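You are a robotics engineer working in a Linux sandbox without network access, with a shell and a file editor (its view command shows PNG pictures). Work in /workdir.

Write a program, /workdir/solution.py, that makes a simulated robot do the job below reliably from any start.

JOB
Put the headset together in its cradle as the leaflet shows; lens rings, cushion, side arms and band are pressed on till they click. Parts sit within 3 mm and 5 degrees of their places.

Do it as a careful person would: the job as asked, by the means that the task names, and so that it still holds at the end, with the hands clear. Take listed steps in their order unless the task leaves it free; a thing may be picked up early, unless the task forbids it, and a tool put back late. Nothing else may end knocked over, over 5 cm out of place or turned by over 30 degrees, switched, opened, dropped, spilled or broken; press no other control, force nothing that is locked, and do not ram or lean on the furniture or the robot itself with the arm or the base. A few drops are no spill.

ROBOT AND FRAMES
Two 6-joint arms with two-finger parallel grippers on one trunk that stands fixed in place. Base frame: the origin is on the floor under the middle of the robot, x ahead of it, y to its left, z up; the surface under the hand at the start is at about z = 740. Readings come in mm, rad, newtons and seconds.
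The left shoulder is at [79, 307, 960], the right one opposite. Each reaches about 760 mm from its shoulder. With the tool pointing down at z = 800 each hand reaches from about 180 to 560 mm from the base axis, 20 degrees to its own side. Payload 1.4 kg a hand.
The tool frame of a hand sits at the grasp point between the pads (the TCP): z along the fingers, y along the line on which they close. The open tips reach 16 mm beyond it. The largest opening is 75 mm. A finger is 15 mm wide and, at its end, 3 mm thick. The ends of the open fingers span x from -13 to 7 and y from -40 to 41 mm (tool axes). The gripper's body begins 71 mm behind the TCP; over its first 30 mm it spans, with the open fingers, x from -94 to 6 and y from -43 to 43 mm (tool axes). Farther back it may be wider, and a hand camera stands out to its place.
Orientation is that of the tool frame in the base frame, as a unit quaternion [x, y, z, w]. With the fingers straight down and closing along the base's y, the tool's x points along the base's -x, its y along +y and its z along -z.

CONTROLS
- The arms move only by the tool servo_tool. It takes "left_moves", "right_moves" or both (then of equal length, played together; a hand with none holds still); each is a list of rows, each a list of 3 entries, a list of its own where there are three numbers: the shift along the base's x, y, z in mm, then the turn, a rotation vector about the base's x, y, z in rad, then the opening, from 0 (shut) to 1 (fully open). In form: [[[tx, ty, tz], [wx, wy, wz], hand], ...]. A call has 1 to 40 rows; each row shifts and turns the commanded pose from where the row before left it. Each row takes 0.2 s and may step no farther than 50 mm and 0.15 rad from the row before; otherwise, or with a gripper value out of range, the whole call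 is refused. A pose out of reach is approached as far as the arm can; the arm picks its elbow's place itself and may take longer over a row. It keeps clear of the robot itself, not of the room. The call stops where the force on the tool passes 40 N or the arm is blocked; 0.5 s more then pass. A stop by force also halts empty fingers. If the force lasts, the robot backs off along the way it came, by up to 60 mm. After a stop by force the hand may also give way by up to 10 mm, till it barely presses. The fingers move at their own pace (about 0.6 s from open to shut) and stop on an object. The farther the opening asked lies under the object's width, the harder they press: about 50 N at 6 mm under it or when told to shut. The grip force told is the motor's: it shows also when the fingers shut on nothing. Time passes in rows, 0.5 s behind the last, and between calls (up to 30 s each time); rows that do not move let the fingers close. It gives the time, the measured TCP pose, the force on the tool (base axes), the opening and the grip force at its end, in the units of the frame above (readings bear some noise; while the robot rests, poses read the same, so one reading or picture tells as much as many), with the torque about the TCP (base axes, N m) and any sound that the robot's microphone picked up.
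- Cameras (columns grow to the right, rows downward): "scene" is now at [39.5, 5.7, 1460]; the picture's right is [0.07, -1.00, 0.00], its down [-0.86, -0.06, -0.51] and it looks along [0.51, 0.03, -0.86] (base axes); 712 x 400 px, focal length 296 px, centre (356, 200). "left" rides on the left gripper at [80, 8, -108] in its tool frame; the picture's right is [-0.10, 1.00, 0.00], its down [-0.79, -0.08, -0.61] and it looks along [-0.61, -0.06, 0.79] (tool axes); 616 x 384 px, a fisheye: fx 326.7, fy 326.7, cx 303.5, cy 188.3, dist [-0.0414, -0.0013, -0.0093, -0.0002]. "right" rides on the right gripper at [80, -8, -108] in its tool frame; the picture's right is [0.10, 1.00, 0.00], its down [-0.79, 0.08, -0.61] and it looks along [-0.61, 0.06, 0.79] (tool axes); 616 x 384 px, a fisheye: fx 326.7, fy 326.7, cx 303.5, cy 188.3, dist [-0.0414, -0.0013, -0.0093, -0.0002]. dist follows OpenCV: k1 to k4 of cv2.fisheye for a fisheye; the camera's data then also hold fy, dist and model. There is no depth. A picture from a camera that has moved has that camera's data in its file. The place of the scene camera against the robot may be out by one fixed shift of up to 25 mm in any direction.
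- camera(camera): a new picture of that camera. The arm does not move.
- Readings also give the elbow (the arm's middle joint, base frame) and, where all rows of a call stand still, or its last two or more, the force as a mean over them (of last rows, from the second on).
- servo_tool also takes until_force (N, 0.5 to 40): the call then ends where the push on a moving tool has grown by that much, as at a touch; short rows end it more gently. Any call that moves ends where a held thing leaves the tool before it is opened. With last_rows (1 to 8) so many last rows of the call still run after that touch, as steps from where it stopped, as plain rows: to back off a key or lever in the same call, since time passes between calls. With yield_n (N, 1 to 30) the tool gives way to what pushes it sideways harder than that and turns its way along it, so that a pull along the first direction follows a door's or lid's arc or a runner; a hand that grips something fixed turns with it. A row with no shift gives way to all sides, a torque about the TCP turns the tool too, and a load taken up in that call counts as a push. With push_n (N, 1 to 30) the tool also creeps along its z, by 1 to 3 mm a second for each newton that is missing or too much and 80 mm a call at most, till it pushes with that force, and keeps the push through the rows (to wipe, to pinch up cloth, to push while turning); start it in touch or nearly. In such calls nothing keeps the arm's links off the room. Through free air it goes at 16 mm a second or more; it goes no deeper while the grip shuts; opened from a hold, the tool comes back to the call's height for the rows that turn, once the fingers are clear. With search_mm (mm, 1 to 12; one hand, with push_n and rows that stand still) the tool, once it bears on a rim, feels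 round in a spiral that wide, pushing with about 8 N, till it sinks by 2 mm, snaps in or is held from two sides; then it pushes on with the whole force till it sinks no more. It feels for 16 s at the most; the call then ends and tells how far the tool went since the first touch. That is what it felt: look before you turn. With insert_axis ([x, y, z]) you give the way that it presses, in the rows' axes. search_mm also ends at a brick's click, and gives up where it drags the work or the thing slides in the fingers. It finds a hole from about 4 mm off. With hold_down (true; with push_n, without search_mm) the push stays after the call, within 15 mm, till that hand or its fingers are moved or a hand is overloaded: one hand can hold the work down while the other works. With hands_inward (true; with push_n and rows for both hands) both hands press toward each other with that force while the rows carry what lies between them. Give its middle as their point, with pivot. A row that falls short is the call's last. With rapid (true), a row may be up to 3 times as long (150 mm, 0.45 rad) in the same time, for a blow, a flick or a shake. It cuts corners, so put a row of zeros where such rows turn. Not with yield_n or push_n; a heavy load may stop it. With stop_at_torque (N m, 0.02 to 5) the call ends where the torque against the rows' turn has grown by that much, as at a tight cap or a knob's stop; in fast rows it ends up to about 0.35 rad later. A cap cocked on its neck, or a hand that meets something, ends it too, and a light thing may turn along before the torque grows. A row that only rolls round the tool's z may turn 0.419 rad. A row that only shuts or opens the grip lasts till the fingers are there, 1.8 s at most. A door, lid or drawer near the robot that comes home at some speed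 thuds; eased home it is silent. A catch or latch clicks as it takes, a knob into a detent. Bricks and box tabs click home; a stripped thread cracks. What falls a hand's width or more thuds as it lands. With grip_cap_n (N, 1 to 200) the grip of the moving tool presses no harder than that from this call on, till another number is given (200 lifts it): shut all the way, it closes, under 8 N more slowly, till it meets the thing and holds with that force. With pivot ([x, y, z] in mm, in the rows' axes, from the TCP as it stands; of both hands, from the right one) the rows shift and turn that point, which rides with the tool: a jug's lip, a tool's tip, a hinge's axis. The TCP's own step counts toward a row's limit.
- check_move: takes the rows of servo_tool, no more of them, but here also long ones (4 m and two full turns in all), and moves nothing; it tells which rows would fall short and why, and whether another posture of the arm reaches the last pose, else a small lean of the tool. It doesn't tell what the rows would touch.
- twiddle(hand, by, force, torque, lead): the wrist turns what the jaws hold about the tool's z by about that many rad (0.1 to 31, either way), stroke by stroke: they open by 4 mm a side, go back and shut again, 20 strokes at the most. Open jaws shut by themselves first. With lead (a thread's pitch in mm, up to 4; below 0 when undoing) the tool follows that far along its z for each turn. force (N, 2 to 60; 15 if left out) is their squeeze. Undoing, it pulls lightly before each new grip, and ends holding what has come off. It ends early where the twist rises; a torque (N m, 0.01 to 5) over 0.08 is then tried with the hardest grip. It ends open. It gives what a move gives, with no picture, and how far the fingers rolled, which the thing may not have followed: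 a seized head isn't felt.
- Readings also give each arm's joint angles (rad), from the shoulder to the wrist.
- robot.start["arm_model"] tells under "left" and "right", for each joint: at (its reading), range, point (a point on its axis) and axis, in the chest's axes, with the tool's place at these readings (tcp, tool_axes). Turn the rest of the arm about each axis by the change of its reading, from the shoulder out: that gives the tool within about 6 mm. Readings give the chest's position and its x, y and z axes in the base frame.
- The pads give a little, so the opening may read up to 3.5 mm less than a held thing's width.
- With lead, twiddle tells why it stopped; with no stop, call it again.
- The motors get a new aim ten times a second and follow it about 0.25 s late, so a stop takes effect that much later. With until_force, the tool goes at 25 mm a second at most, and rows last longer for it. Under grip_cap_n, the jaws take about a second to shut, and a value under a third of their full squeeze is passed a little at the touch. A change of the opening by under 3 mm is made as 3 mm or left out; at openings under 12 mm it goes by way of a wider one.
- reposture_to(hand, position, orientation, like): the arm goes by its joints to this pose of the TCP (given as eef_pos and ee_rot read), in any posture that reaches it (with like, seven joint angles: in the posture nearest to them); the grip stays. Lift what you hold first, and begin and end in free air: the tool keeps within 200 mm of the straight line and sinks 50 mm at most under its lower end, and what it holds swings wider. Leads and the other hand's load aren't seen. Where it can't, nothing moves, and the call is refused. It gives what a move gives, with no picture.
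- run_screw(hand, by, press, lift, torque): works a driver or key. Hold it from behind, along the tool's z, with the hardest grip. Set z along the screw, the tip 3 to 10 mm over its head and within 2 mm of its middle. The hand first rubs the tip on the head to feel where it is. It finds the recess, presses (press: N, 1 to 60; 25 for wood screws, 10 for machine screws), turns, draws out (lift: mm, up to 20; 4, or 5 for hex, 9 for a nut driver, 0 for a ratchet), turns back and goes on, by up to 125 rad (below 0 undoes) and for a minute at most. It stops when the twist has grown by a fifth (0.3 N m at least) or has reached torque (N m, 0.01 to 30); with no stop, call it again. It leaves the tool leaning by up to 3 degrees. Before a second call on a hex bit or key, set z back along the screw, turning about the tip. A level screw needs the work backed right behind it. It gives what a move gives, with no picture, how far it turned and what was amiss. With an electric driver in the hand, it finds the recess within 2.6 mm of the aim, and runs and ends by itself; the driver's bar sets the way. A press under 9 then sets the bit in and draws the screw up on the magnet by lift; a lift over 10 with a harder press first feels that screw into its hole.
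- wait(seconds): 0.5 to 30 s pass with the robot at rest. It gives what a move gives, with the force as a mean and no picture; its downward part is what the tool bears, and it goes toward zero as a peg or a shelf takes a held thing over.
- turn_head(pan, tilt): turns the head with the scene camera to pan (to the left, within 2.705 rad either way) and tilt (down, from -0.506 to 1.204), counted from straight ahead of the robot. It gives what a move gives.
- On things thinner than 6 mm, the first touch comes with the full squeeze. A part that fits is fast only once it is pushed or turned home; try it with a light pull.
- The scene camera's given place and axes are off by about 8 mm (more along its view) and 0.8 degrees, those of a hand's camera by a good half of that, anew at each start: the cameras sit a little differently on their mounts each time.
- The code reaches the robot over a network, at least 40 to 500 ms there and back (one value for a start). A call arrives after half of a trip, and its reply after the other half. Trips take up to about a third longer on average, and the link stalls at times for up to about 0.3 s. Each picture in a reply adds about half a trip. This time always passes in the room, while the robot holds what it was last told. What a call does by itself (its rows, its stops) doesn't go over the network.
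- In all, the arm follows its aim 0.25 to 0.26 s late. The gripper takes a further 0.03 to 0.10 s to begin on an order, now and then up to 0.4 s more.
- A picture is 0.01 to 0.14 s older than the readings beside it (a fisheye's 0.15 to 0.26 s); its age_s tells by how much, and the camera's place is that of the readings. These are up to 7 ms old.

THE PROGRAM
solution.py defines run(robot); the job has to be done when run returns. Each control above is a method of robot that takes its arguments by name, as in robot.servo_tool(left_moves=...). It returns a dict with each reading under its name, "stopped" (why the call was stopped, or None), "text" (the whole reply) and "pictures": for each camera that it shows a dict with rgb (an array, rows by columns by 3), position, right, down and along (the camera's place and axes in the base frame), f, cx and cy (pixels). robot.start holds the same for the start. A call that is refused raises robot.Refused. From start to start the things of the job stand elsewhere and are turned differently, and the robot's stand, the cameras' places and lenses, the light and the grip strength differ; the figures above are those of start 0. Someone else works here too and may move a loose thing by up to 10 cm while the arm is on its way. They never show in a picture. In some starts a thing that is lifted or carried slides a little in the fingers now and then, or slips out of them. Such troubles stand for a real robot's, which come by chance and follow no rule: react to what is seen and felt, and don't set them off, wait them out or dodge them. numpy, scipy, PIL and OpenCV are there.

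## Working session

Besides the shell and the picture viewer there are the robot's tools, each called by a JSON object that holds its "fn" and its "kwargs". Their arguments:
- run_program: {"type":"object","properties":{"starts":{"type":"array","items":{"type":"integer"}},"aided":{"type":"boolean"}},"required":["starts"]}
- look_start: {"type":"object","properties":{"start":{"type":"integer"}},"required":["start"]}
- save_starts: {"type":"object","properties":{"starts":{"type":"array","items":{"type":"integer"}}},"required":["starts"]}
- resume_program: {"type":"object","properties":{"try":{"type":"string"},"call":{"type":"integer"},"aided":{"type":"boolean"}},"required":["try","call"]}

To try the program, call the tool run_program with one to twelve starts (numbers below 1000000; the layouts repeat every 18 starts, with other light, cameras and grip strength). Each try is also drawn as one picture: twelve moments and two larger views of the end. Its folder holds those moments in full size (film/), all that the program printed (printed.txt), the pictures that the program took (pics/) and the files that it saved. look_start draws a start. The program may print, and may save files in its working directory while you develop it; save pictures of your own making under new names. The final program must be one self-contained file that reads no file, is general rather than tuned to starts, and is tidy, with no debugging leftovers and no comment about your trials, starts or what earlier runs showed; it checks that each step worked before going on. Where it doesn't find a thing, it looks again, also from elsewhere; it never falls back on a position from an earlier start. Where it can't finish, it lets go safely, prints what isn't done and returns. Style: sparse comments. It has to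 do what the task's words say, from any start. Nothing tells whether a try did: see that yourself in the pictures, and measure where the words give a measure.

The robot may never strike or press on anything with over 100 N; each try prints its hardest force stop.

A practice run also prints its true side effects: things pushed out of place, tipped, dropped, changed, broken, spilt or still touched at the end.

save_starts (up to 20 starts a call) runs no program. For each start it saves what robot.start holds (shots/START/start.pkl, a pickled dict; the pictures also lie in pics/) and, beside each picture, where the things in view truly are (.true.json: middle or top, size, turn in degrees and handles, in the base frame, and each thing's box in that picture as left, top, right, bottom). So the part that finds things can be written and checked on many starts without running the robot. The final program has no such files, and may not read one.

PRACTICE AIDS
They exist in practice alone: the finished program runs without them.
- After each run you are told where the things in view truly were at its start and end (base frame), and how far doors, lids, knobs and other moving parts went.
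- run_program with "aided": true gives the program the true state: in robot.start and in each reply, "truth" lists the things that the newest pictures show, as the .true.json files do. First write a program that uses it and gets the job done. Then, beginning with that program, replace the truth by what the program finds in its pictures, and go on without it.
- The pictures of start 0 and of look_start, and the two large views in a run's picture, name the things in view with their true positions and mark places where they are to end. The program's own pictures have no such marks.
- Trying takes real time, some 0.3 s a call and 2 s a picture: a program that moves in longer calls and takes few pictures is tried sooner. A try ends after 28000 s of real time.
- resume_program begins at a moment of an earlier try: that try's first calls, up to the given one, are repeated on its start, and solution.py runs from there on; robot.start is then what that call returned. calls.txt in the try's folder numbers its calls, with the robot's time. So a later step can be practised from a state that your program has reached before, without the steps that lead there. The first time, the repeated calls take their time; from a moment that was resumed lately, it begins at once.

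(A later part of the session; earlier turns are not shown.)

```bash
cd /workdir && sed -n 420,740p src/f_job.py
```

```text
    def seated(self):
        bench, part = self.bench, self.part
        for attempt in range(2):
            part.local = self.seat
            fit = bench.study([bench.picture(arm) for arm in self.watchers], self.watchers, {part: spread(2, 2)})
            share, count = fit.support([part])
            beside, height = self.miss()
            note('  after', self.show(), share, int(count))
            if share > 0.55 and count > 15 and beside < 2.5 and height < 3.5 - 1.5 * self.final and part.pose[2, 2] > np.cos(3 * DEG):
                return True
            self.watch()
        return False

    def run(self):
        arm, part, bench = self.arm, self.part, self.bench
        bench.travel(arm, arm.aim(self.above(self.handling.hover)))
        self.lookouts = self.plan_lookouts()
        self.watch()
        self.sight()
        arm.settle(self.above(self.handling.hover), apply(part.local, self.handling.guides), 4, 6, 3)
        for _ in range(6):
            self.land()
            if self.lower() or arm.sounds or not arm.lift(self.engage + 7 - self.miss()[1]):
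                return self.finish()
            note('  -- again')
        raise Trouble(f'the {part.kind.name} would not go on')

    def finish(self):
        arm, part, bench = self.arm, self.part, self.bench
        self.press()
        self.release()
        clicked = arm.sounds[-1:] == ['snap']
        if not clicked and not self.seated():
            part.ride(None)
            raise Trouble(f'the {part.kind.name} does not sit in its place')
        if self.clicks and not clicked:
            raise Trouble(f'the {part.kind.name} did not click')
        if self.final or clicked:
            part.local = bench.seats[part] = self.seat
        else:
            bench.tried[arm, part] = 0.


# ---------------------------------------------------------------- the job

SOCKETS = [shift(x, 0, 30.4) for x in (-SOCKET, SOCKET)]
STEPS = [(RING, [shift(x, LENS[1], 54.7) for x in (-LENS[0], LENS[0])]),
         (SPACER, [shift(0, 0, 54.3)]),
         (CUSHION, [shift(0, 0, 67)]),
         (SIDE_ARM, SOCKETS),
         (BAND, [shift(0, 0, 30.4 + TONGUE)])]

# A way to take a part and carry it to a place on a base (None: the table), where the tool ends at aim.
Plan = namedtuple('Plan', 'cost arm part grasp tool skew aim base place final', defaults=[None] * 9)


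class Job(Bench):
    def __init__(self, robot):
        super().__init__(robot)
        self.tried = defaultdict(float)

    def takings(self, arm, part):
        handling = HANDLING[part.kind]
        cost, tools, skews = rate(arm, part.kind, part.pose, np.arange(len(handling.grasps)),
                                  Obstacles(self.things, touch=part), handling.gape, 28, handling.skews)
        return cost + self.tried[arm, part], tools, skews

    def puttings(self, arm, part, T, index=None):
        handling, placed = HANDLING[part.kind], Body(part.kind, T)
        return rate(arm, part.kind, T, np.arange(len(handling.grasps)) if index is None else index,
                    Obstacles([b for b in self.things if b is not part] + [placed], touch=placed), 8, handling.hover)[:2]

    def vacant(self, part, T):
        return all(norm(b.pose[:3, 3] - T[:3, 3]) > 12 for b in self.things if b.kind is part.kind and b is not part)

    def clearings(self, part):
        """Where the part may be left on the table, clear of everything, as (base, place)."""
        T = flat(part.pose, part.kind)
        x, y, yaw = (v.ravel() for v in np.meshgrid(np.arange(330, 600, 45), np.arange(-450, 460, 45), np.arange(12) * np.pi / 6))
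        places = shift(x, y, TABLE) @ turn('z', yaw) @ shift(*-T[:2, 3], -TABLE) @ T
        points = apply(places, part.mesh.P[::len(part.mesh.P) // 60])
        clear = Obstacles([b for b in self.things if b is not part]).distance(points, floor=False)
        return [(None, T) for T in places[(clear > 30) & (points[..., 0].min(1) > 285)]]

    def holes(self, part):
        holes = [(self.visor, T) for T in SOCKETS] + [(b, T) for b in self.things if b.kind is BLOCK for T in SLOTS]
        return [(b, T) for b, T in holes if part.kind is SIDE_ARM and self.vacant(part, b.pose @ T)]

    def plan(self, part, seat):
        """The best way to bring a part to its seat or, if that is easier, to a place from which it can be put on."""
        handling, plans = HANDLING[part.kind], [Plan(np.inf)]
        if not self.vacant(part, self.visor.pose @ seat):
            return plans[0]
        takings = {arm: self.takings(arm, part) for arm in self.arms}
        seatings = {arm: self.puttings(arm, part, self.visor.pose @ seat) for arm in self.arms}

        def consider(puttings, extra, *target):
            for arm, (taking, tools, skews) in takings.items():
                cost = taking + handling.costs + puttings[arm][0] + extra
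                k = cost.argmin()
                plans.append(Plan(cost[k], arm, part, k, tools[k], skews[k], puttings[arm][1][k], *target))

        consider(seatings, 0, self.visor, seat, True)
        places = self.holes(part) + (self.clearings(part) if part.kind is not SIDE_ARM or not part.parent else [])
        if places and min(plan.cost for plan in plans) > 8:
            poses = np.array([base.pose @ T if base else T for base, T in places])
            way = norm(poses[:, :3, 3] - part.pose[:3, 3]) / 250 + 1
            there, on = np.full((2, len(places)), np.inf)
            for arm in self.arms:
                index = np.flatnonzero(np.isfinite(takings[arm][0]) | np.isfinite(seatings[arm][0]))
                q = arm.solve(poses[:, None] @ part.kind.alike[:, None, None] @ handling.grasps[index])
                ease = np.where(room(q) > 0.15, strain(q), np.inf).min(0) + handling.costs[index]
                there = np.minimum(there, (ease + takings[arm][0][index]).min(1, initial=np.inf))
                on = np.minimum(on, (ease + seatings[arm][0][index]).min(1, initial=np.inf))
            for i in np.argsort(there + np.minimum(on, 30) + way - 50 * np.array([bool(base) for base, _ in places]))[:30]:
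                puttings = {arm: self.puttings(arm, part, poses[i]) for arm in self.arms}
                onward = min((puttings[arm][0] + handling.costs + seatings[arm][0]).min() for arm in self.arms)
                consider(puttings, onward + way[i], *places[i], False)
        return min(plans, key=lambda plan: plan.cost)

    def choose(self, parts, seats):
        """The next move for one of these like parts, with an eye on the one that is left; gives it with the seat."""
        options = []
        for part, seat in product(parts, seats):
            plan, was = self.plan(part, seat), (part.parent, part.local)
            part.parent, part.local = self.visor, seat
            rest = [self.plan(p, s).cost for p, s in product(parts, seats) if p is not part and s is not seat]
            part.parent, part.local = was
            options.append((plan.cost + min(sum(rest), 100), plan, seat))
        return min(options, key=lambda option: option[0])[1:]

    def pinch(self, arm, part, tool, width, opening):
        """Shuts the fingers on a part, following it to where the hand's camera sees it."""
        grip, tip = inv(part.pose) @ tool, np.array([[0, 0, 12.]])
        arm.opening, arm.sounds = min(opening, OPEN), []
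        self.travel(arm, arm.aim(withdrawn(part.kind, tool)))
        arm.grip(arm.opening)
        body = part.chain()[-1]
        fit = self.study([self.picture(arm)], [arm], {} if body is self.cradle else {body: resting(body)})
        note('  close', *fit.support([part, body]))
        if fit.support([part, body])[0] < 0.55:
            raise Trouble(f'the {part.kind.name} is no longer where it was')
        tool = part.pose @ grip
        back = withdrawn(part.kind, tool)
        arm.settle(back, tip, 2, 4, 2)
        sag = arm.sag
        arm.line(nudge(tool, 0.12 * gap(tool, back)))
        if norm(gap(tool, arm.tool.pose)[:3]) < 0.12 * norm(gap(tool, back)[:3]) + 7:
            arm.settle(tool, tip, 1.5, 1.5, 4)
        note('  at grasp', gap(tool, arm.tool.pose) / [1, 1, 1, DEG, DEG, DEG], arm.reply[arm.name + '_contact_force'])
        if norm(gap(tool, arm.tool.pose)[:3]) < 5:
            arm.grip(0)
        note('  width', arm.width, width, gap(tool, arm.tool.pose) / [1, 1, 1, DEG, DEG, DEG])
        if abs(arm.width + 0.7 - width) > 3.5:
            arm.sag = sag
            arm.grip(opening)
            arm.line(back)
            raise Trouble(f'the fingers missed the {part.kind.name}')

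    def take(self, plan):
        arm, part, handling = plan.arm, plan.part, HANDLING[plan.part.kind]
        width, grip = handling.widths[plan.grasp], inv(part.pose) @ plan.tool
        self.park(self.other(arm))
        self.pinch(arm, part, plan.tool, width, width + handling.gape + 25 * abs(plan.skew))
        part.ride(arm.tool)
        part.local = turn('x', plan.skew) @ part.local
        part.local = shift(0, -apply(part.local, grip[:3, 3])[1], 0) @ part.local
        arm.held, arm.held_width = part, arm.width
        arm.held_doubt = arm.grip_doubt(1)

    def press_ends(self, cushion, seat):
        """Presses the cushion home with a hand at each end, which puts the push through its middle."""
        poses = {}
        try:
            for arm in self.arms:
                tools = cushion.pose @ CUSHION_ENDS
                tools = tools[(tools[:, 1, 3] - cushion.pose[1, 3]) * arm.sign > 0]
                cost = rate_tools(arm, CUSHION, tools[None], np.full(len(tools), 9.3),
                                  Obstacles(self.things, touch=cushion), 14, 10)[0] + 3 * (1 + tools[:, 2, 2])
                note('  ends', arm.name, cost)
                if np.isinf(cost.min()):
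                    raise Trouble('no way to press the cushion')
                if not poses:
                    self.park(self.other(arm))
                self.pinch(arm, cushion, tools[cost.argmin()], 9.3, 23)
                poses[arm] = arm.tool.pose
            for force in (7, 12, 15, 18):
                for arm, T in poses.items():
                    arm.push(arm.leaning(T, -force * UP, apply(T, np.array([0, 0, 8.]))), 0.01 * (force > 7))
                    note('   ends', force, gap(T, arm.tool.pose) / [1, 1, 1, DEG, DEG, DEG], arm.reply[arm.name + '_contact_force'])
                if any(arm.sounds for arm in poses):
                    break
        finally:
            for arm, T in poses.items():
                arm.push(arm.leaning(T, -0.5 * UP, T[:3, 3]))
            for arm, T in poses.items():
                arm.grip(19)
                arm.line(withdrawn(CUSHION, T), 6)
        sounds = [sound for arm in poses for sound in arm.sounds]
        if sounds.count('snap') <= sounds.count('pop'):
            raise Trouble('the cushion did not click')
        cushion.local = self.seats[cushion] = seat

    def put_down(self, arm, place):
        part = arm.held
        place = flat(place, part.kind)
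        self.travel(arm, arm.aim(shift(0, 0, 28) @ place @ inv(part.local)))
        self.study([self.picture(arm)], [arm])
        tool = place @ inv(part.local)
        arm.line(shift(0, 0, 10) @ tool, 4)
        arm.settle(shift(0, 0, 10) @ tool, np.zeros((1, 3)), 3, 2, 2)
        sag = arm.sag
        arm.line(shift(0, 0, -6) @ tool, 2)
        arm.sag = sag
        note('  down', gap(place, part.pose) / [1, 1, 1, DEG, DEG, DEG], arm.reply[arm.name + '_contact_force'])
        arm.push(arm.q + sag)
        self.let_go(arm)
        self.tried[arm, part] = 0.

    def let_go(self, arm):
        part, arm.held = arm.held, None
        part.ride(None)
        part.pose = flat(part.pose, part.kind)
        arm.grip(arm.held_width + HANDLING[part.kind].gape)
        arm.line(withdrawn(part.kind, arm.tool.pose), 6)

    def set_aside(self, arm):
        """Leaves the held part wherever that is easiest as it now sits in the fingers."""
        part, places = arm.held, self.holes(arm.held) + self.clearings(arm.held)
        if not arm.lift(30):
            raise Trouble(f'the {part.kind.name} is stuck')
        tools = np.array([base.pose @ T if base else T for base, T in places]) @ part.kind.alike[:, None] @ inv(part.local)
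        cost = rate_tools(arm, part.kind, tools, np.full(len(places), arm.width),
                          Obstacles([b for b in self.things if b is not part]), 8, 28)
        cost += norm(tools[..., :3, 3] - arm.tool.pose[:3, 3]) / 100 + [0 if base else 8 for base, _ in places]
        if np.isinf(cost).all():
            raise Trouble(f'no place to leave the {part.kind.name}')
        k, i = np.unravel_index(cost.argmin(), cost.shape)
        self.park(self.other(arm))
        self.bring(Plan(0, arm, part, aim=tools[k, i], base=places[i][0], place=places[i][1], final=False))

    def bring(self, plan):
        if plan.base:
            Fitting(self, plan).run()
        else:
            self.put_down(plan.arm, plan.aim @ plan.part.local)

    def fit_next(self, kind, seats):
        parts = [b for b in self.things if b.kind is kind and b not in self.seats]
        if not parts:
            raise Trouble(f'no {kind.name} was found')
        plan, seat = self.choose(parts, seats)
        part = plan.part or parts[0]
        self.locate(part, plan.arm or self.nearest(part))
        base, place = part.parent, part.local
        in_place = base is self.visor and norm(place[:3, 3] - seat[:3, 3]) < 5
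        if in_place and kind is CUSHION:
            return self.press_ends(part, seat)
        plan = self.plan(part, seat)
        if not plan.arm:
            raise Trouble(f'no way to take the {kind.name}')
        note(kind.name, plan.arm.name, plan.cost, plan.grasp, plan.skew, 'direct' if plan.final else plan.place[:3, 3])
        self.tried[plan.arm, part] += 1.5 * (norm(gap(HANDLING[kind].grasps[plan.grasp], HANDLING[kind].grasps) * SCALE) < 25)
        self.take(plan)
        if in_place and plan.final:
            return Fitting(self, plan).finish()
        if not plan.arm.lift(32):
            self.let_go(plan.arm)
            part.parent, part.local = base, place
            raise Trouble(f'the {kind.name} is stuck')
        self.x = plan
        self.checkpoint('held')
        self.bring(plan)

    def checkpoint(self, tag):
        pass

    def free(self, seats):
        return [s for s in seats if all(norm(s[:3, 3] - taken[:3, 3]) > 5 for taken in self.seats.values())]

    def empty_hands(self):
        for arm in self.arms:
            try:
                if arm.held and arm.width > 0.45 * arm.held_width:
                    self.set_aside(arm)
            except Trouble as trouble:
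                note('TROUBLE', trouble)
                print(trouble)
            if arm.held:
                self.let_go(arm)

    def work(self):
        for kind, seats in STEPS:
            for _ in range(3 * len(seats) + 4):
                if self.free(seats):
                    self.checkpoint('next')
                    try:
                        self.fit_next(kind, self.free(seats))
                    except Trouble as trouble:
                        note('TROUBLE', trouble)
                        print(trouble)
                        self.empty_hands()
            if self.free(seats):
                break
        for arm in self.arms:
            self.park(arm)
        left = [kind.name for kind, seats in STEPS for _ in self.free(seats)]
        print('Not put on: ' + ', '.join(left) if left else 'The headset is together.')


def run(robot):
    job = Job(robot)
    job.survey()
    job.work()
```

```bash
cd /workdir && cat src/e_plan.py src/c_vision.py
```

```text
from d_arm import *
#CUT

# ---------------------------------------------------------------- grasps and views

DOWN = turn('y', np.pi)


def low_grasp(x, y, heading, tilt, z=2.5):
    """Fingers on either side of a low wall, leaning along it, their tips just above its foot."""
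    z += 3.5 * np.cos(tilt) + max(5.1 * np.sin(tilt), -7.1 * np.sin(tilt))
    return shift(x, y, z) @ turn('z', heading) @ turn('y', -tilt) @ DOWN @ shift(-1.5, 0, -12)


def ring_grasps():
    return [(low_grasp(0, 0, 0, t * DEG), 46.8, (t / 30) ** 2) for t in range(-10, 46, 5)]


def rim_grasps(width, low, high, aside):
    """Grasps beside the nose, which is nearest to the middle, and, at a cost, on the other walls."""
    wall = grow(RIM, -3.55)
    sites = [(*(wall[i] + wall[i + 1]) / 2, np.arctan2(*(wall[i + 1] - wall[i])[::-1]), 0, 45) for i in (28, 30)]
    sites += [(x, 41.45, 0, aside + abs(x) / 20, 60) for x in (-25, 0, 25)]
    sites += [(38 * s, -41.45, 0, 2 * aside, 45) for s in (-1, 1)]
    sites += [(70.3 * s, 34.3 * t, -s * t * np.pi / 4, 2 * aside + 2, 40) for s in (-1, 1) for t in (-1, 1)]
    return [(low_grasp(x, y, heading + flip, t * DEG, min(low + (t - 24) ** 2 / 50, high)), width, cost + (t / 30) ** 2)
            for x, y, heading, cost, steepest in sites for flip in (0, np.pi) for t in range(10, steepest + 1, 5)]


def grasps_round(site, depth, width, cost):
    return [(site @ turn('y', -t * DEG) @ DOWN @ shift(1, 0, -depth), width, cost + (t / 70) ** 2)
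            for t in np.arange(-135, 136, 7.5)]


class Handling:
    """How a part is taken and put on: its grasps, how wide the fingers open, and how deep it engages."""

    def __init__(self, grasps, skews, gape, engage, hover, guides):
        self.grasps, self.widths, self.costs = (np.array(x) for x in zip(*grasps))
        self.skews = np.radians(skews)
        self.gape, self.engage, self.hover, self.guides = gape, engage, hover, np.array(guides, float)


PINS = [(-PIN, 0, 0), (PIN, 0, 0)]
HANDLING = {
    RING: Handling(ring_grasps(), [0], 14, 8.5, 30, [(0, 0, 0)]),
    SPACER: Handling(rim_grasps(7.1, 2.5, 2.5, 0.3), [0, -8, 8], 16, 20.7, 38, PINS),
    CUSHION: Handling(rim_grasps(9.3, 5, 12, 4), [0, -8, 8], 14, 8, 26, PINS),
    SIDE_ARM: Handling(grasps_round(shift(0, 0, 82) @ turn('z', np.pi / 2), 5, 8.8, 0) +
                       grasps_round(shift(0, 0, 82), 5, 24.1, 0.5) + grasps_round(shift(0, 0, 82), 12.5, 24.1, 2),
                       [0], 14, 23.9, 73, [(0, -9, 0), (0, 9, 0)]),
    BAND: Handling(grasps_round(shift(0, 0, 97), 5, 42.6, 0) +
                   [g for flip in (1, -1) for g in grasps_round(shift(0, 0, 89) @ turn('x', flip * np.pi / 2), 3, 39, 5)],
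                   [0, -7, 7, -14, 14], 18, 28, 44, [(-94.4, 0, 0), (94.4, 0, 0)])}
CUSHION_ENDS = np.array([low_grasp(x, 4, heading, t * DEG, 13)
                         for x in (-77, 77) for heading in (-np.pi / 2, np.pi / 2) for t in range(0, 61, 5)])


def withdrawn(kind, T):
    """The tool's pose just clear of a part that it grasps at T."""
    if kind in (SIDE_ARM, BAND):
        return T @ shift(0, 0, -55)
    return shift(0, 0, 22 + kind.mesh.V[:, 2].max()) @ T


def rate_tools(arm, kind, tools, widths, obstacles, gape, rise):
    """The cost of each tool pose on a part, with the way in and the lift; infinite where it can't be done."""
    back = withdrawn(kind, tools)
    Q = arm.solve(np.stack([tools, 0.7 * tools + 0.3 * back, back, shift(0, 0, rise) @ tools]))
    cost = np.where(room(Q).min(0) > 0.05, strain(Q).max(0), np.inf)
    for width in np.unique(widths):
        ok = np.isfinite(cost) & (widths == width)
        if ok.any():
            centres, radii = arm.spheres(Q[:, ok].reshape(-1, 6), width + gape)
            tips = np.r_[finger_points(0)[:, 2] > -8, np.zeros((radii > 0).sum(), bool)]
            tight, wide = (obstacles.distance(centres[:, k], radii[k], (radii[k] == 0).sum()).reshape(4, -1).min(0)
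                           for k in (tips, ~tips))
            cost[ok] += np.where((tight > 1) & (wide > 6), 2 / np.maximum(tight, 1) + 12 / np.maximum(wide, 1), np.inf)
    return cost


def rate(arm, kind, T, index, obstacles, gape, rise, skews=(0,)):
    """The cost of each of these grasps on a part at pose T, the tool's pose for it, and by how much that is askew."""
    handling = HANDLING[kind]
    tools = T @ kind.alike[:, None] @ handling.grasps[index]
    tools = np.concatenate([tools @ turn('x', skew) for skew in skews])
    skews = np.repeat(skews, kind.turns)
    cost = rate_tools(arm, kind, tools, handling.widths[index], obstacles, gape, rise) + 15 * np.abs(skews[:, None])
    best = cost.argmin(0), np.arange(len(index))
    return cost[best], tools[best], skews[best[0]]


def viewpoints(arm, points, obstacles, blockers, distances, merit):
    """Postures from which the hand camera sees these points, best first; merit rates the direction of the view."""
    az, el, distance, roll, pitch = (x.ravel() for x in np.meshgrid(
        np.arange(-180, 180, 15) * DEG, np.arange(20, 71, 10) * DEG, distances, np.arange(-90, 91, 22.5) * DEG, [0.3, 0.1]))
    ahead = np.c_[np.cos(el) * np.cos(az), np.cos(el) * np.sin(az), -np.sin(el)]
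    eyes = shift(points.mean(0) - distance[:, None] * ahead) @ turn('z', az) @ turn('y', np.pi / 2 + el) @ \
        turn('z', roll + np.pi / 2) @ turn('x', -pitch)
    Q = arm.solve(eyes @ inv(arm.eye.local))
    framed = arm.window[arm.lens.pixel(arm.lens.project(apply(arm.eye.pose @ inv(eyes), points)))].mean(1)
    cost = 0.4 * strain(Q) + distance / 100 + 0.1 * np.abs(Q - arm.q).sum(1) - merit(ahead) - 5 * framed - 2 * pitch
    i = np.flatnonzero((room(Q) > 0.1) & (framed > 0.5))
    i = i[np.argsort(cost[i])[:2500]]
    clear = obstacles.clearance(arm, Q[i], OPEN)
    i, clear = i[clear > 22], clear[clear > 22]
    t = np.linspace(0.12, 0.95, 14)[:, None, None, None]
    sight = points + t * (eyes[i, None, :3, 3] - points)
    free = blockers.distance(np.moveaxis(sight, 0, 2).reshape(-1, len(t), 3)).reshape(len(i), len(points)) > 2
    chosen = []
    for k in i[np.argsort(cost[i] + 15 / clear - 4 * free.mean(1))]:
        if (norm(eyes[chosen, :3, 3] - eyes[k, :3, 3]) > 55).all():
            chosen.append(k)
    return Q[chosen]
from b_shapes import *
#CUT

# ---------------------------------------------------------------- vision

# Mean and deviation of each tone in log red/green, log blue/green and log brightness against the table.
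TONE_MEAN = np.array([(-0.44, 0, -0.1), (-0.06, -0.01, 0.15), (-0.09, 0.06, -0.95), (0.11, -0.29, -0.05),
                      (0.42, -0.58, -0.05), (-0.72, 0.37, -0.15)], np.float32)
TONE_SD = np.array([(0.08, 0.04, 0.25), (0.06, 0.04, 0.22), (0.06, 0.045, 0.4), (0.055, 0.05, 0.3),
                    (0.13, 0.17, 0.35), (0.2, 0.1, 0.35)], np.float32)


class Picture:
    def __init__(self, data, eye):
        self.eye, self.f, self.k = eye, data['f'], data.get('dist')
        self.c = np.array([data['cx'], data['cy']])
        self.size = np.array(data['rgb'].shape[1::-1])
        self.image = cv2.GaussianBlur(data['rgb'].astype(np.float32), (0, 0), 0.7)
        self.tone_maps = None

    def radius(self, t):
        k, s = self.k, t * t
        return t * (1 + s * (k[0] + s * (k[1] + s * (k[2] + s * k[3]))))

    def project(self, points):
        P = apply(inv(self.eye.pose), points)
        if self.k is None:
            return self.c + self.f * P[..., :2] / np.maximum(P[..., 2:], 1e-3)
        r = np.maximum(norm(P[..., :2]), 1e-9)[..., None]
        return self.c + self.f * self.radius(np.minimum(np.arctan2(r, P[..., 2:]), 1.35)) * P[..., :2] / r

    def slopes(self, points):
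        """Where points show, and how that changes as they move along x, y and z."""
        uv = self.project(points)
        return uv, np.stack([self.project(points + 0.1 * e) - uv for e in np.eye(3)], -1) * 10

    def rays(self, uv):
        m = (uv - self.c) / self.f
        r = np.maximum(norm(m), 1e-9)[..., None]
        angles = np.linspace(0, 1.35, 400)
        t = np.arctan(r) if self.k is None else np.interp(r, self.radius(angles), angles)
        return np.concatenate([np.sin(t) * m / r, np.cos(t)], -1) @ self.eye.pose[:3, :3].T

    def inside(self, uv, border=4):
        return (uv > border).all(-1) & (uv < self.size - 1 - border).all(-1)

    def pixel(self, uv):
        uv = np.clip(np.rint(uv).astype(int), 0, self.size - 1)
        return uv[..., 1], uv[..., 0]

    def features(self):
        log = np.log(self.image + 12)
        x = np.stack([log[..., 0] - log[..., 1], log[..., 2] - log[..., 1], log.max(-1)], -1)
        teal = (x[..., 0] < -0.2) & (np.abs(x[..., 1]) < 0.15)
        x[..., 1:] -= np.median(x[teal], 0)[1:] if teal.mean() > 0.03 else (0, 5.1)
        return x

    def tones(self):
        """For each tone, how well each pixel agrees with it; nil at the picture's border."""
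        if self.tone_maps is None:
            z = (self.features()[None] - TONE_MEAN[:, None, None]) / TONE_SD[:, None, None]
            self.tone_maps = 1 / (1 + ((z * z).sum(-1) / 8) ** 3)
            self.tone_maps[:, [0, -1]] = self.tone_maps[:, :, [0, -1]] = 0
        return self.tone_maps


def cast(origin, rays, bodies):
    """For each ray: the distance to the first body that it meets, that body's index, and the face."""
    depth, owner, face = np.full(len(rays), np.inf), np.full(len(rays), -1), np.zeros(len(rays), int)
    rays = rays.astype(np.float32)
    for k, body in enumerate(bodies):
        mesh = body.mesh
        corners = (apply(body.pose, mesh.V) - origin)[mesh.F]
        planes = np.cross(np.roll(corners, -1, 1), np.roll(corners, -2, 1))
        det = (corners[:, 0] * planes[:, 0]).sum(1)
        planes, towards = planes.astype(np.float32), unit(corners)
        for a, b in zip(mesh.first, mesh.first[1:]):
            axis = unit(towards[a:b].sum((0, 1)))
            cone = (towards[a:b] @ axis).min()
            near = np.flatnonzero(rays @ axis >= (cone - 1e-5 if cone > 0 else -1))
            if len(near):
                front = a + np.flatnonzero(det[a:b] < 0)
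                u, v, w = (rays[near] @ planes[front, i].T for i in range(3))
                r, c = np.nonzero((u <= 0) & (v <= 0) & (w <= 0))
                d = det[front[c]] / np.minimum(u[r, c] + v[r, c] + w[r, c], -1e-9)
                order = np.argsort(-d)
                order = order[d[order] < depth[near[r[order]]]]
                hit = near[r[order]]
                depth[hit], owner[hit], face[hit] = d[order], k, front[c[order]]
    return depth, owner, face


class Outline:
    """Points on the edges of a body that a picture should show, each with the change of colour across it."""

    def __init__(self, picture, body, scene):
        self.picture, self.body = picture, body
        mesh, T, origin = body.mesh, body.pose, picture.eye.pose[:3, 3]
        sight = apply(inv(T), origin) - mesh.P
        left, right = ((mesh.N[side] * sight).sum(1) > 0 for side in (mesh.left, mesh.right))
        index = np.flatnonzero((left != right) | (left & mesh.sharp))
        P = apply(T, mesh.P[index])
        uv = picture.project(P)
        along, distance = picture.project(P + mesh.D[index] @ T[:3, :3].T) - uv, norm(P - origin)
        keep = picture.inside(uv) & (norm(along) * distance > 0.3 * picture.f)
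        keep &= (P - origin) @ picture.eye.pose[:3, 2] > np.maximum(20, 0.6 * distance * (picture.k is not None))
        index, uv, distance, along = index[keep], uv[keep], distance[keep], unit(along[keep])
        across = np.c_[-along[:, 1], along[:, 0]]
        rays = picture.rays(uv + np.array([-0.3, 0.3, -1.6, 1.6])[:, None, None] * across)
        depth, owner, face = (x.reshape(4, -1) for x in cast(origin, rays.reshape(-1, 3), scene))
        paint, light = np.zeros(depth.shape, int), np.ones(depth.shape)
        for k in np.unique(owner[owner >= 0]):
            other, faces = scene[k], face[owner == k]
            paint[owner == k] = other.mesh.paint[faces]
            light[owner == k] = 0.75 + 0.25 * other.mesh.N[faces] @ other.pose[2, :3]
        colour = PAINT_RGB[paint] * light[..., None]
        step = colour[1] - colour[0]
        seen = (depth[:2].max(0) > distance - 0.6) & (depth[:2].min(0) > distance * (1 - 4 / picture.f) - 1.5)
        own = owner[:2] == scene.index(body)
        seen &= own.any(0) & (norm(step) > 14)
        seen &= norm(colour[3] - colour[2] - step) < 0.5 * norm(step)
        self.points, self.across, self.step = mesh.P[index[seen]], across[seen], step[seen]
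        self.open = (owner[:2] < 0).any(0)[seen]
        self.outward = (own[0] * 1. - own[1])[seen]
        self.density = np.minimum(1, picture.f / distance[seen])
        unshaded = norm(PAINT_RGB[paint[1]] - PAINT_RGB[paint[0]])[seen]
        self.contrast = np.minimum(1, np.minimum(norm(self.step), unshaded + 20) / 70)

    def only(self, keep):
        for name in ('points', 'across', 'step', 'open', 'outward', 'density', 'contrast'):
            setattr(self, name, getattr(self, name)[keep])
        return self

    def measure(self, uv, reach):
        """How far across each point the picture's edge lies, and how clear it is."""
        t = np.arange(-reach - 1, reach + 1.01, 0.5)
        along = np.c_[self.across[:, 1], -self.across[:, 0]]
        lines = [(uv[:, None] + t[:, None] * self.across[:, None] + k * along[:, None]).astype(np.float32)
                 for k in (-1, 0, 1)]
        profile = sum(cv2.remap(self.picture.image, line, None, cv2.INTER_CUBIC, borderMode=cv2.BORDER_REPLICATE)
                      for line in lines) / 3
        change, t = profile[:, 2:] - profile[:, :-2], t[1:-1]
        g = np.einsum('ntc,nc->nt', change, unit(self.step))
        g = np.where(self.open[:, None], np.maximum(g, 0.5 * norm(change)), g)
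        peak = (g[:, 1:-1] >= g[:, :-2]) & (g[:, 1:-1] > g[:, 2:])
        merit = peak * np.minimum(g[:, 1:-1], 0.3 * norm(self.step)[:, None]) * np.exp(-(t[1:-1] / reach) ** 2)
        j = merit.argmax(1) + 1
        a, b, c = (g[np.arange(len(j)), j + k] for k in (-1, 0, 1))
        offset = t[j] + 0.25 * (a - c) / np.minimum(a - 2 * b + c, -1e-6)
        return np.clip(offset, -reach, reach), np.clip((b - 2) / 10, 0, 1) * (merit.max(1) > 0)

    def tally(self):
        if not len(self.points):
            return 0, 0
        offset, weight = self.measure(self.picture.project(apply(self.body.pose, self.points)), 2)
        return self.contrast @ ((np.abs(offset) < 1) * np.minimum(1, 2 * weight)), self.contrast.sum()

    def levers(self, bodies):
        """Where the points show, and how they move across their edges with the pose of each of these bodies."""
        P = apply(self.body.pose, self.points)
        uv, slopes = self.picture.slopes(P)
        a = np.einsum('ni,nij->nj', self.across, slopes)
        seen, seeing = self.body.chain(), self.picture.eye.chain()
        return uv, np.hstack([((b in seen) - (b in seeing)) * np.c_[a, np.cross(P - b.pose[:3, 3], a)] for b in bodies])


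def support(outlines):
    """The share of the edge points that the pictures bear out, and their number; faint edges count less."""
    found, count = np.sum([(0, 0)] + [o.tally() for o in outlines], 0)
    return found / max(count, 1), count


def jiggle(outlines, body, covariance, start):
    """Tries poses of one body all over its range of doubt, and keeps the one whose edges match best."""
    outlines = [o for o in outlines if len(o.points)]
    rng, root, best = np.random.default_rng(0), np.linalg.cholesky(covariance), np.zeros(6)
    for blur, scale in ((4, 1.3), (2.5, 0.5), (1.5, 0.2)):
        tries = np.vstack([best, best + scale * rng.normal(size=(900, 6))])
        body.pose = start
        moves = nudge(start, tries @ root.T) @ inv(start)
        merit = -0.002 * (tries ** 2).sum(1)
        for o in outlines:
            k = slice(None, None, len(o.points) // 150 + 1)
            P = apply(o.body.pose, o.points[k])
            pixel = o.picture.pixel(o.picture.project(apply(moves if body in o.body.chain() else inv(moves), P)))
            image = cv2.GaussianBlur(o.picture.image, (0, 0), blur)
            change = sum(np.gradient(image, axis=1 - i)[pixel] * o.across[k, i, None] for i in (0, 1))
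            match = (change * o.step[k]).sum(-1) / norm(o.step[k]) ** 2 * 2.5 * blur
            merit += np.clip(match, -0.5, 0.7).mean(1) * len(o.points) / sum(len(x.points) for x in outlines)
        best = tries[merit.argmax()]
    body.pose = nudge(start, root @ best)


class Fit:
    """Moves the bodies in doubt (body: covariance) till the outlines lie on the edges in the pictures."""

    def __init__(self, doubt, start=None):
        self.bodies = sorted(doubt, key=lambda b: len(b.chain()))
        self.prior = [Body(None, start[b] if start else b.local, b.parent) for b in self.bodies]
        self.belief = block_diag(*[inv(doubt[b]) for b in self.bodies])
        self.evidence, self.outlines = 0 * self.belief, []

    def refine(self, outlines, reaches):
        for reach in reaches:
            self.evidence, pull = 0 * self.belief, np.zeros(len(self.belief))
            for o in outlines:
                if len(o.points):
                    uv, J = o.levers(self.bodies)
                    offset, weight = o.measure(uv, reach)
                    weight = weight * o.density / (1 + (offset / (0.3 * reach)) ** 2) / (0.4 * reach) ** 2
                    # Blur and shade may swell or shrink a whole outline, which says nothing about its pose.
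                    swell = weight * o.outward
                    weighted = J.T * weight - np.outer(J.T @ swell, swell) / (swell @ o.outward + 8)
                    self.evidence += weighted @ J
                    pull += weighted @ offset
            off = np.concatenate([gap(p.pose, b.pose) for p, b in zip(self.prior, self.bodies)])
            step = np.linalg.solve(self.evidence + self.belief, pull - self.belief @ off)
            for b, e in zip(self.bodies, step.reshape(-1, 6)):
                b.pose = nudge(b.pose, e)

    def foresee(self, outlines):
        """The evidence that these outlines would give."""
        levers = [o.levers(self.bodies)[1] * (o.contrast * o.density ** 0.5)[:, None] for o in outlines if len(o.points)]
        return sum((J.T @ J / (1 + len(J) / 100) for J in levers), 0 * self.belief)

    def support(self, bodies, pictures=None):
        return support([o for o in self.outlines if o.body in bodies and (pictures is None or o.picture in pictures)])

    def block(self, matrix, body):
        i = 6 * self.bodies.index(body)
        return matrix[i:i + 6, i:i + 6]

    def doubt(self, body):
        return self.block(inv(self.evidence / 4 + self.belief), body)

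    def blur(self, body, points, against):
        """How far (mm) these points of a body may be from where they seem, measured from another body."""
        worst, covariance = 0, inv(self.evidence / 4 + self.belief)
        for P in apply(body.pose, points):
            J = np.hstack([((b in body.chain()) - (b in against.chain())) *
                           np.c_[np.eye(3), np.cross(P - b.pose[:3, 3], np.eye(3))] for b in self.bodies])
            worst = max(worst, np.trace(J @ covariance @ J.T))
        return np.sqrt(worst)

    def lesson(self, body):
        """What the pictures alone say about one body: their weight, and their pull away from its present pose."""
        belief = self.block(self.belief, body)
        weight = inv(self.block(inv(self.evidence + self.belief), body)) - belief
        return weight, belief @ gap(self.prior[self.bodies.index(body)].pose, body.pose)


def align(pictures, targets, scene, doubt, hunts=()):
    """Fits the targets' outlines. A hunt names a body to seek within a wider doubt if some things fit some pictures badly."""
    start = {b: b.local for b in doubt}

    def attempt(doubt):
        fit = Fit(doubt, start)
        fit.refine([Outline(p, b, scene) for p in pictures for b in targets], (7, 5, 4))
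        fit.outlines = [Outline(p, b, scene) for p in pictures for b in targets]
        for least in (0.3, 0.5):
            fit.refine([o for o in fit.outlines if len(o.points) > 9 and support([o])[0] > least], (3 - (least > 0.4), 2))
        merit = sum((share - 0.4) * np.sqrt(count) for share, count in (support([o]) for o in fit.outlines))
        return merit, fit, doubt, {b: b.local for b in doubt}

    best = attempt(doubt)
    for body, wide, views, things in hunts:
        shares = [best[1].support(things, [p]) for p in views]
        if any(share < 0.72 and count > 9 for share, count in shares):
            body.local = start[body]
            jiggle([Outline(p, b, scene) for p in views for b in things], body, wide, body.pose)
            other = attempt({**best[2], body: wide})
            note('     hunt', body.kind and body.kind.name, np.round(shares, 2).tolist(), best[0], other[0])
            best = other if other[0] > best[0] + 0.3 else best
            for b, T in best[3].items():
                b.local = T
    return best[1]


def pattern(body, origin, number):
    """Points on a body and round it, as seen from a place, with their tones and weights."""
    ahead = unit(body.middle - origin)
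    side = unit(np.cross(ahead, [1, 0.1, 0]))
    axes = np.array([side, np.cross(ahead, side), ahead])
    V = (apply(body.pose, body.mesh.V) - origin) @ axes.T
    flat = V[:, :2] / V[:, 2:]
    pitch = np.sqrt(np.ptp(flat, axis=0).prod() / number)
    grid = np.meshgrid(*[np.arange(x.min() - 1.5 * pitch, x.max() + 2 * pitch, pitch) for x in flat.T], [1.])
    rays = unit(np.stack(grid, -1).reshape(-1, 3) @ axes)
    depth, owner, face = cast(origin, rays, [body])
    hit = owner == 0
    total, count = (cv2.blur(np.where(hit, x, 0.).reshape(grid[0].shape), (3, 3)).ravel() for x in (depth, 1))
    tone = np.where(hit, PAINT_TONE[body.mesh.paint[face]], 0)
    use = (count > 0.01) & (tone != TONES.index('other'))
    tone = tone[use]
    weight = (tone > 0) / np.sqrt(np.bincount(tone)[tone])
    weight = 0.65 * weight / weight.sum() + 0.35 * (tone == 0) / (tone == 0).sum()
    return origin + rays[use] * np.where(hit[use], depth[use], total[use] / count[use])[:, None], tone, weight


def scan(picture, kind, lie, spots):
    """Matches the tones of a thing lying near any of these spots on the table; gives (merit, pose), best first."""
    maps = picture.tones().copy()
    own = TONES.index(kind.tone)
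    maps[0] = (1 + maps[0] - maps[own]) / 2

    def match(P, tone, weight, shifts):
        uv, slopes = picture.slopes(P)
        v, u = picture.pixel(uv[..., None, :] + shifts @ np.swapaxes(slopes, -1, -2))
        return weight @ maps[tone[:, None], v, u]

    def square(half, step):
        return np.stack(np.meshgrid(*[np.arange(-half, half + 1, step)] * 2, [0.]), -1).reshape(-1, 3)

    yaws = np.arange(-135, -44, 10) if kind is LEAFLET else np.arange(0, 360 / (kind.turns if lie[2, 2] > 0.9 else 1), 15)
    turns = turn('z', yaws * DEG)
    P, tone, weight = pattern(Body(kind, lie), 3000 * UP, 100)
    rough, wide, near = [], square(28, 8), square(10, 2.5)
    for spot in spots:
        place = shift(*spot, TABLE)
        points, chief = apply(place @ turns, P), tone == own
        if match(points[::3, chief], tone[chief], np.ones(chief.sum()) / chief.sum(), wide[::3]).max() > 0.2:
            merit = match(points, tone, weight, wide)
            rough += [(m.max(), shift(wide[m.argmax()]) @ place @ T @ lie) for m, T in zip(merit, turns)]
    fine = []
    for _, T in distinct(rough, 20, 0.4)[:12]:
        for a in (-7, 0, 7) if len(turns) > 1 else (0,):
            body = Body(kind, nudge(T, np.r_[0, 0, 0, 0, 0, a * DEG]))
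            merit = match(*pattern(body, picture.eye.pose[:3, 3], 500), near)
            fine.append((merit.max(), shift(near[merit.argmax()]) @ body.pose))
    return distinct(fine, 20, 0.4)


def distinct(found, mm, angle):
    kept = []
    for merit, T in sorted(found, key=lambda x: -x[0])[:200]:
        if all(norm(T[:3, 3] - K[:3, 3]) > mm or norm(gap(T, K)[3:]) > angle for _, K in kept):
            kept.append((merit, T))
    return kept
```

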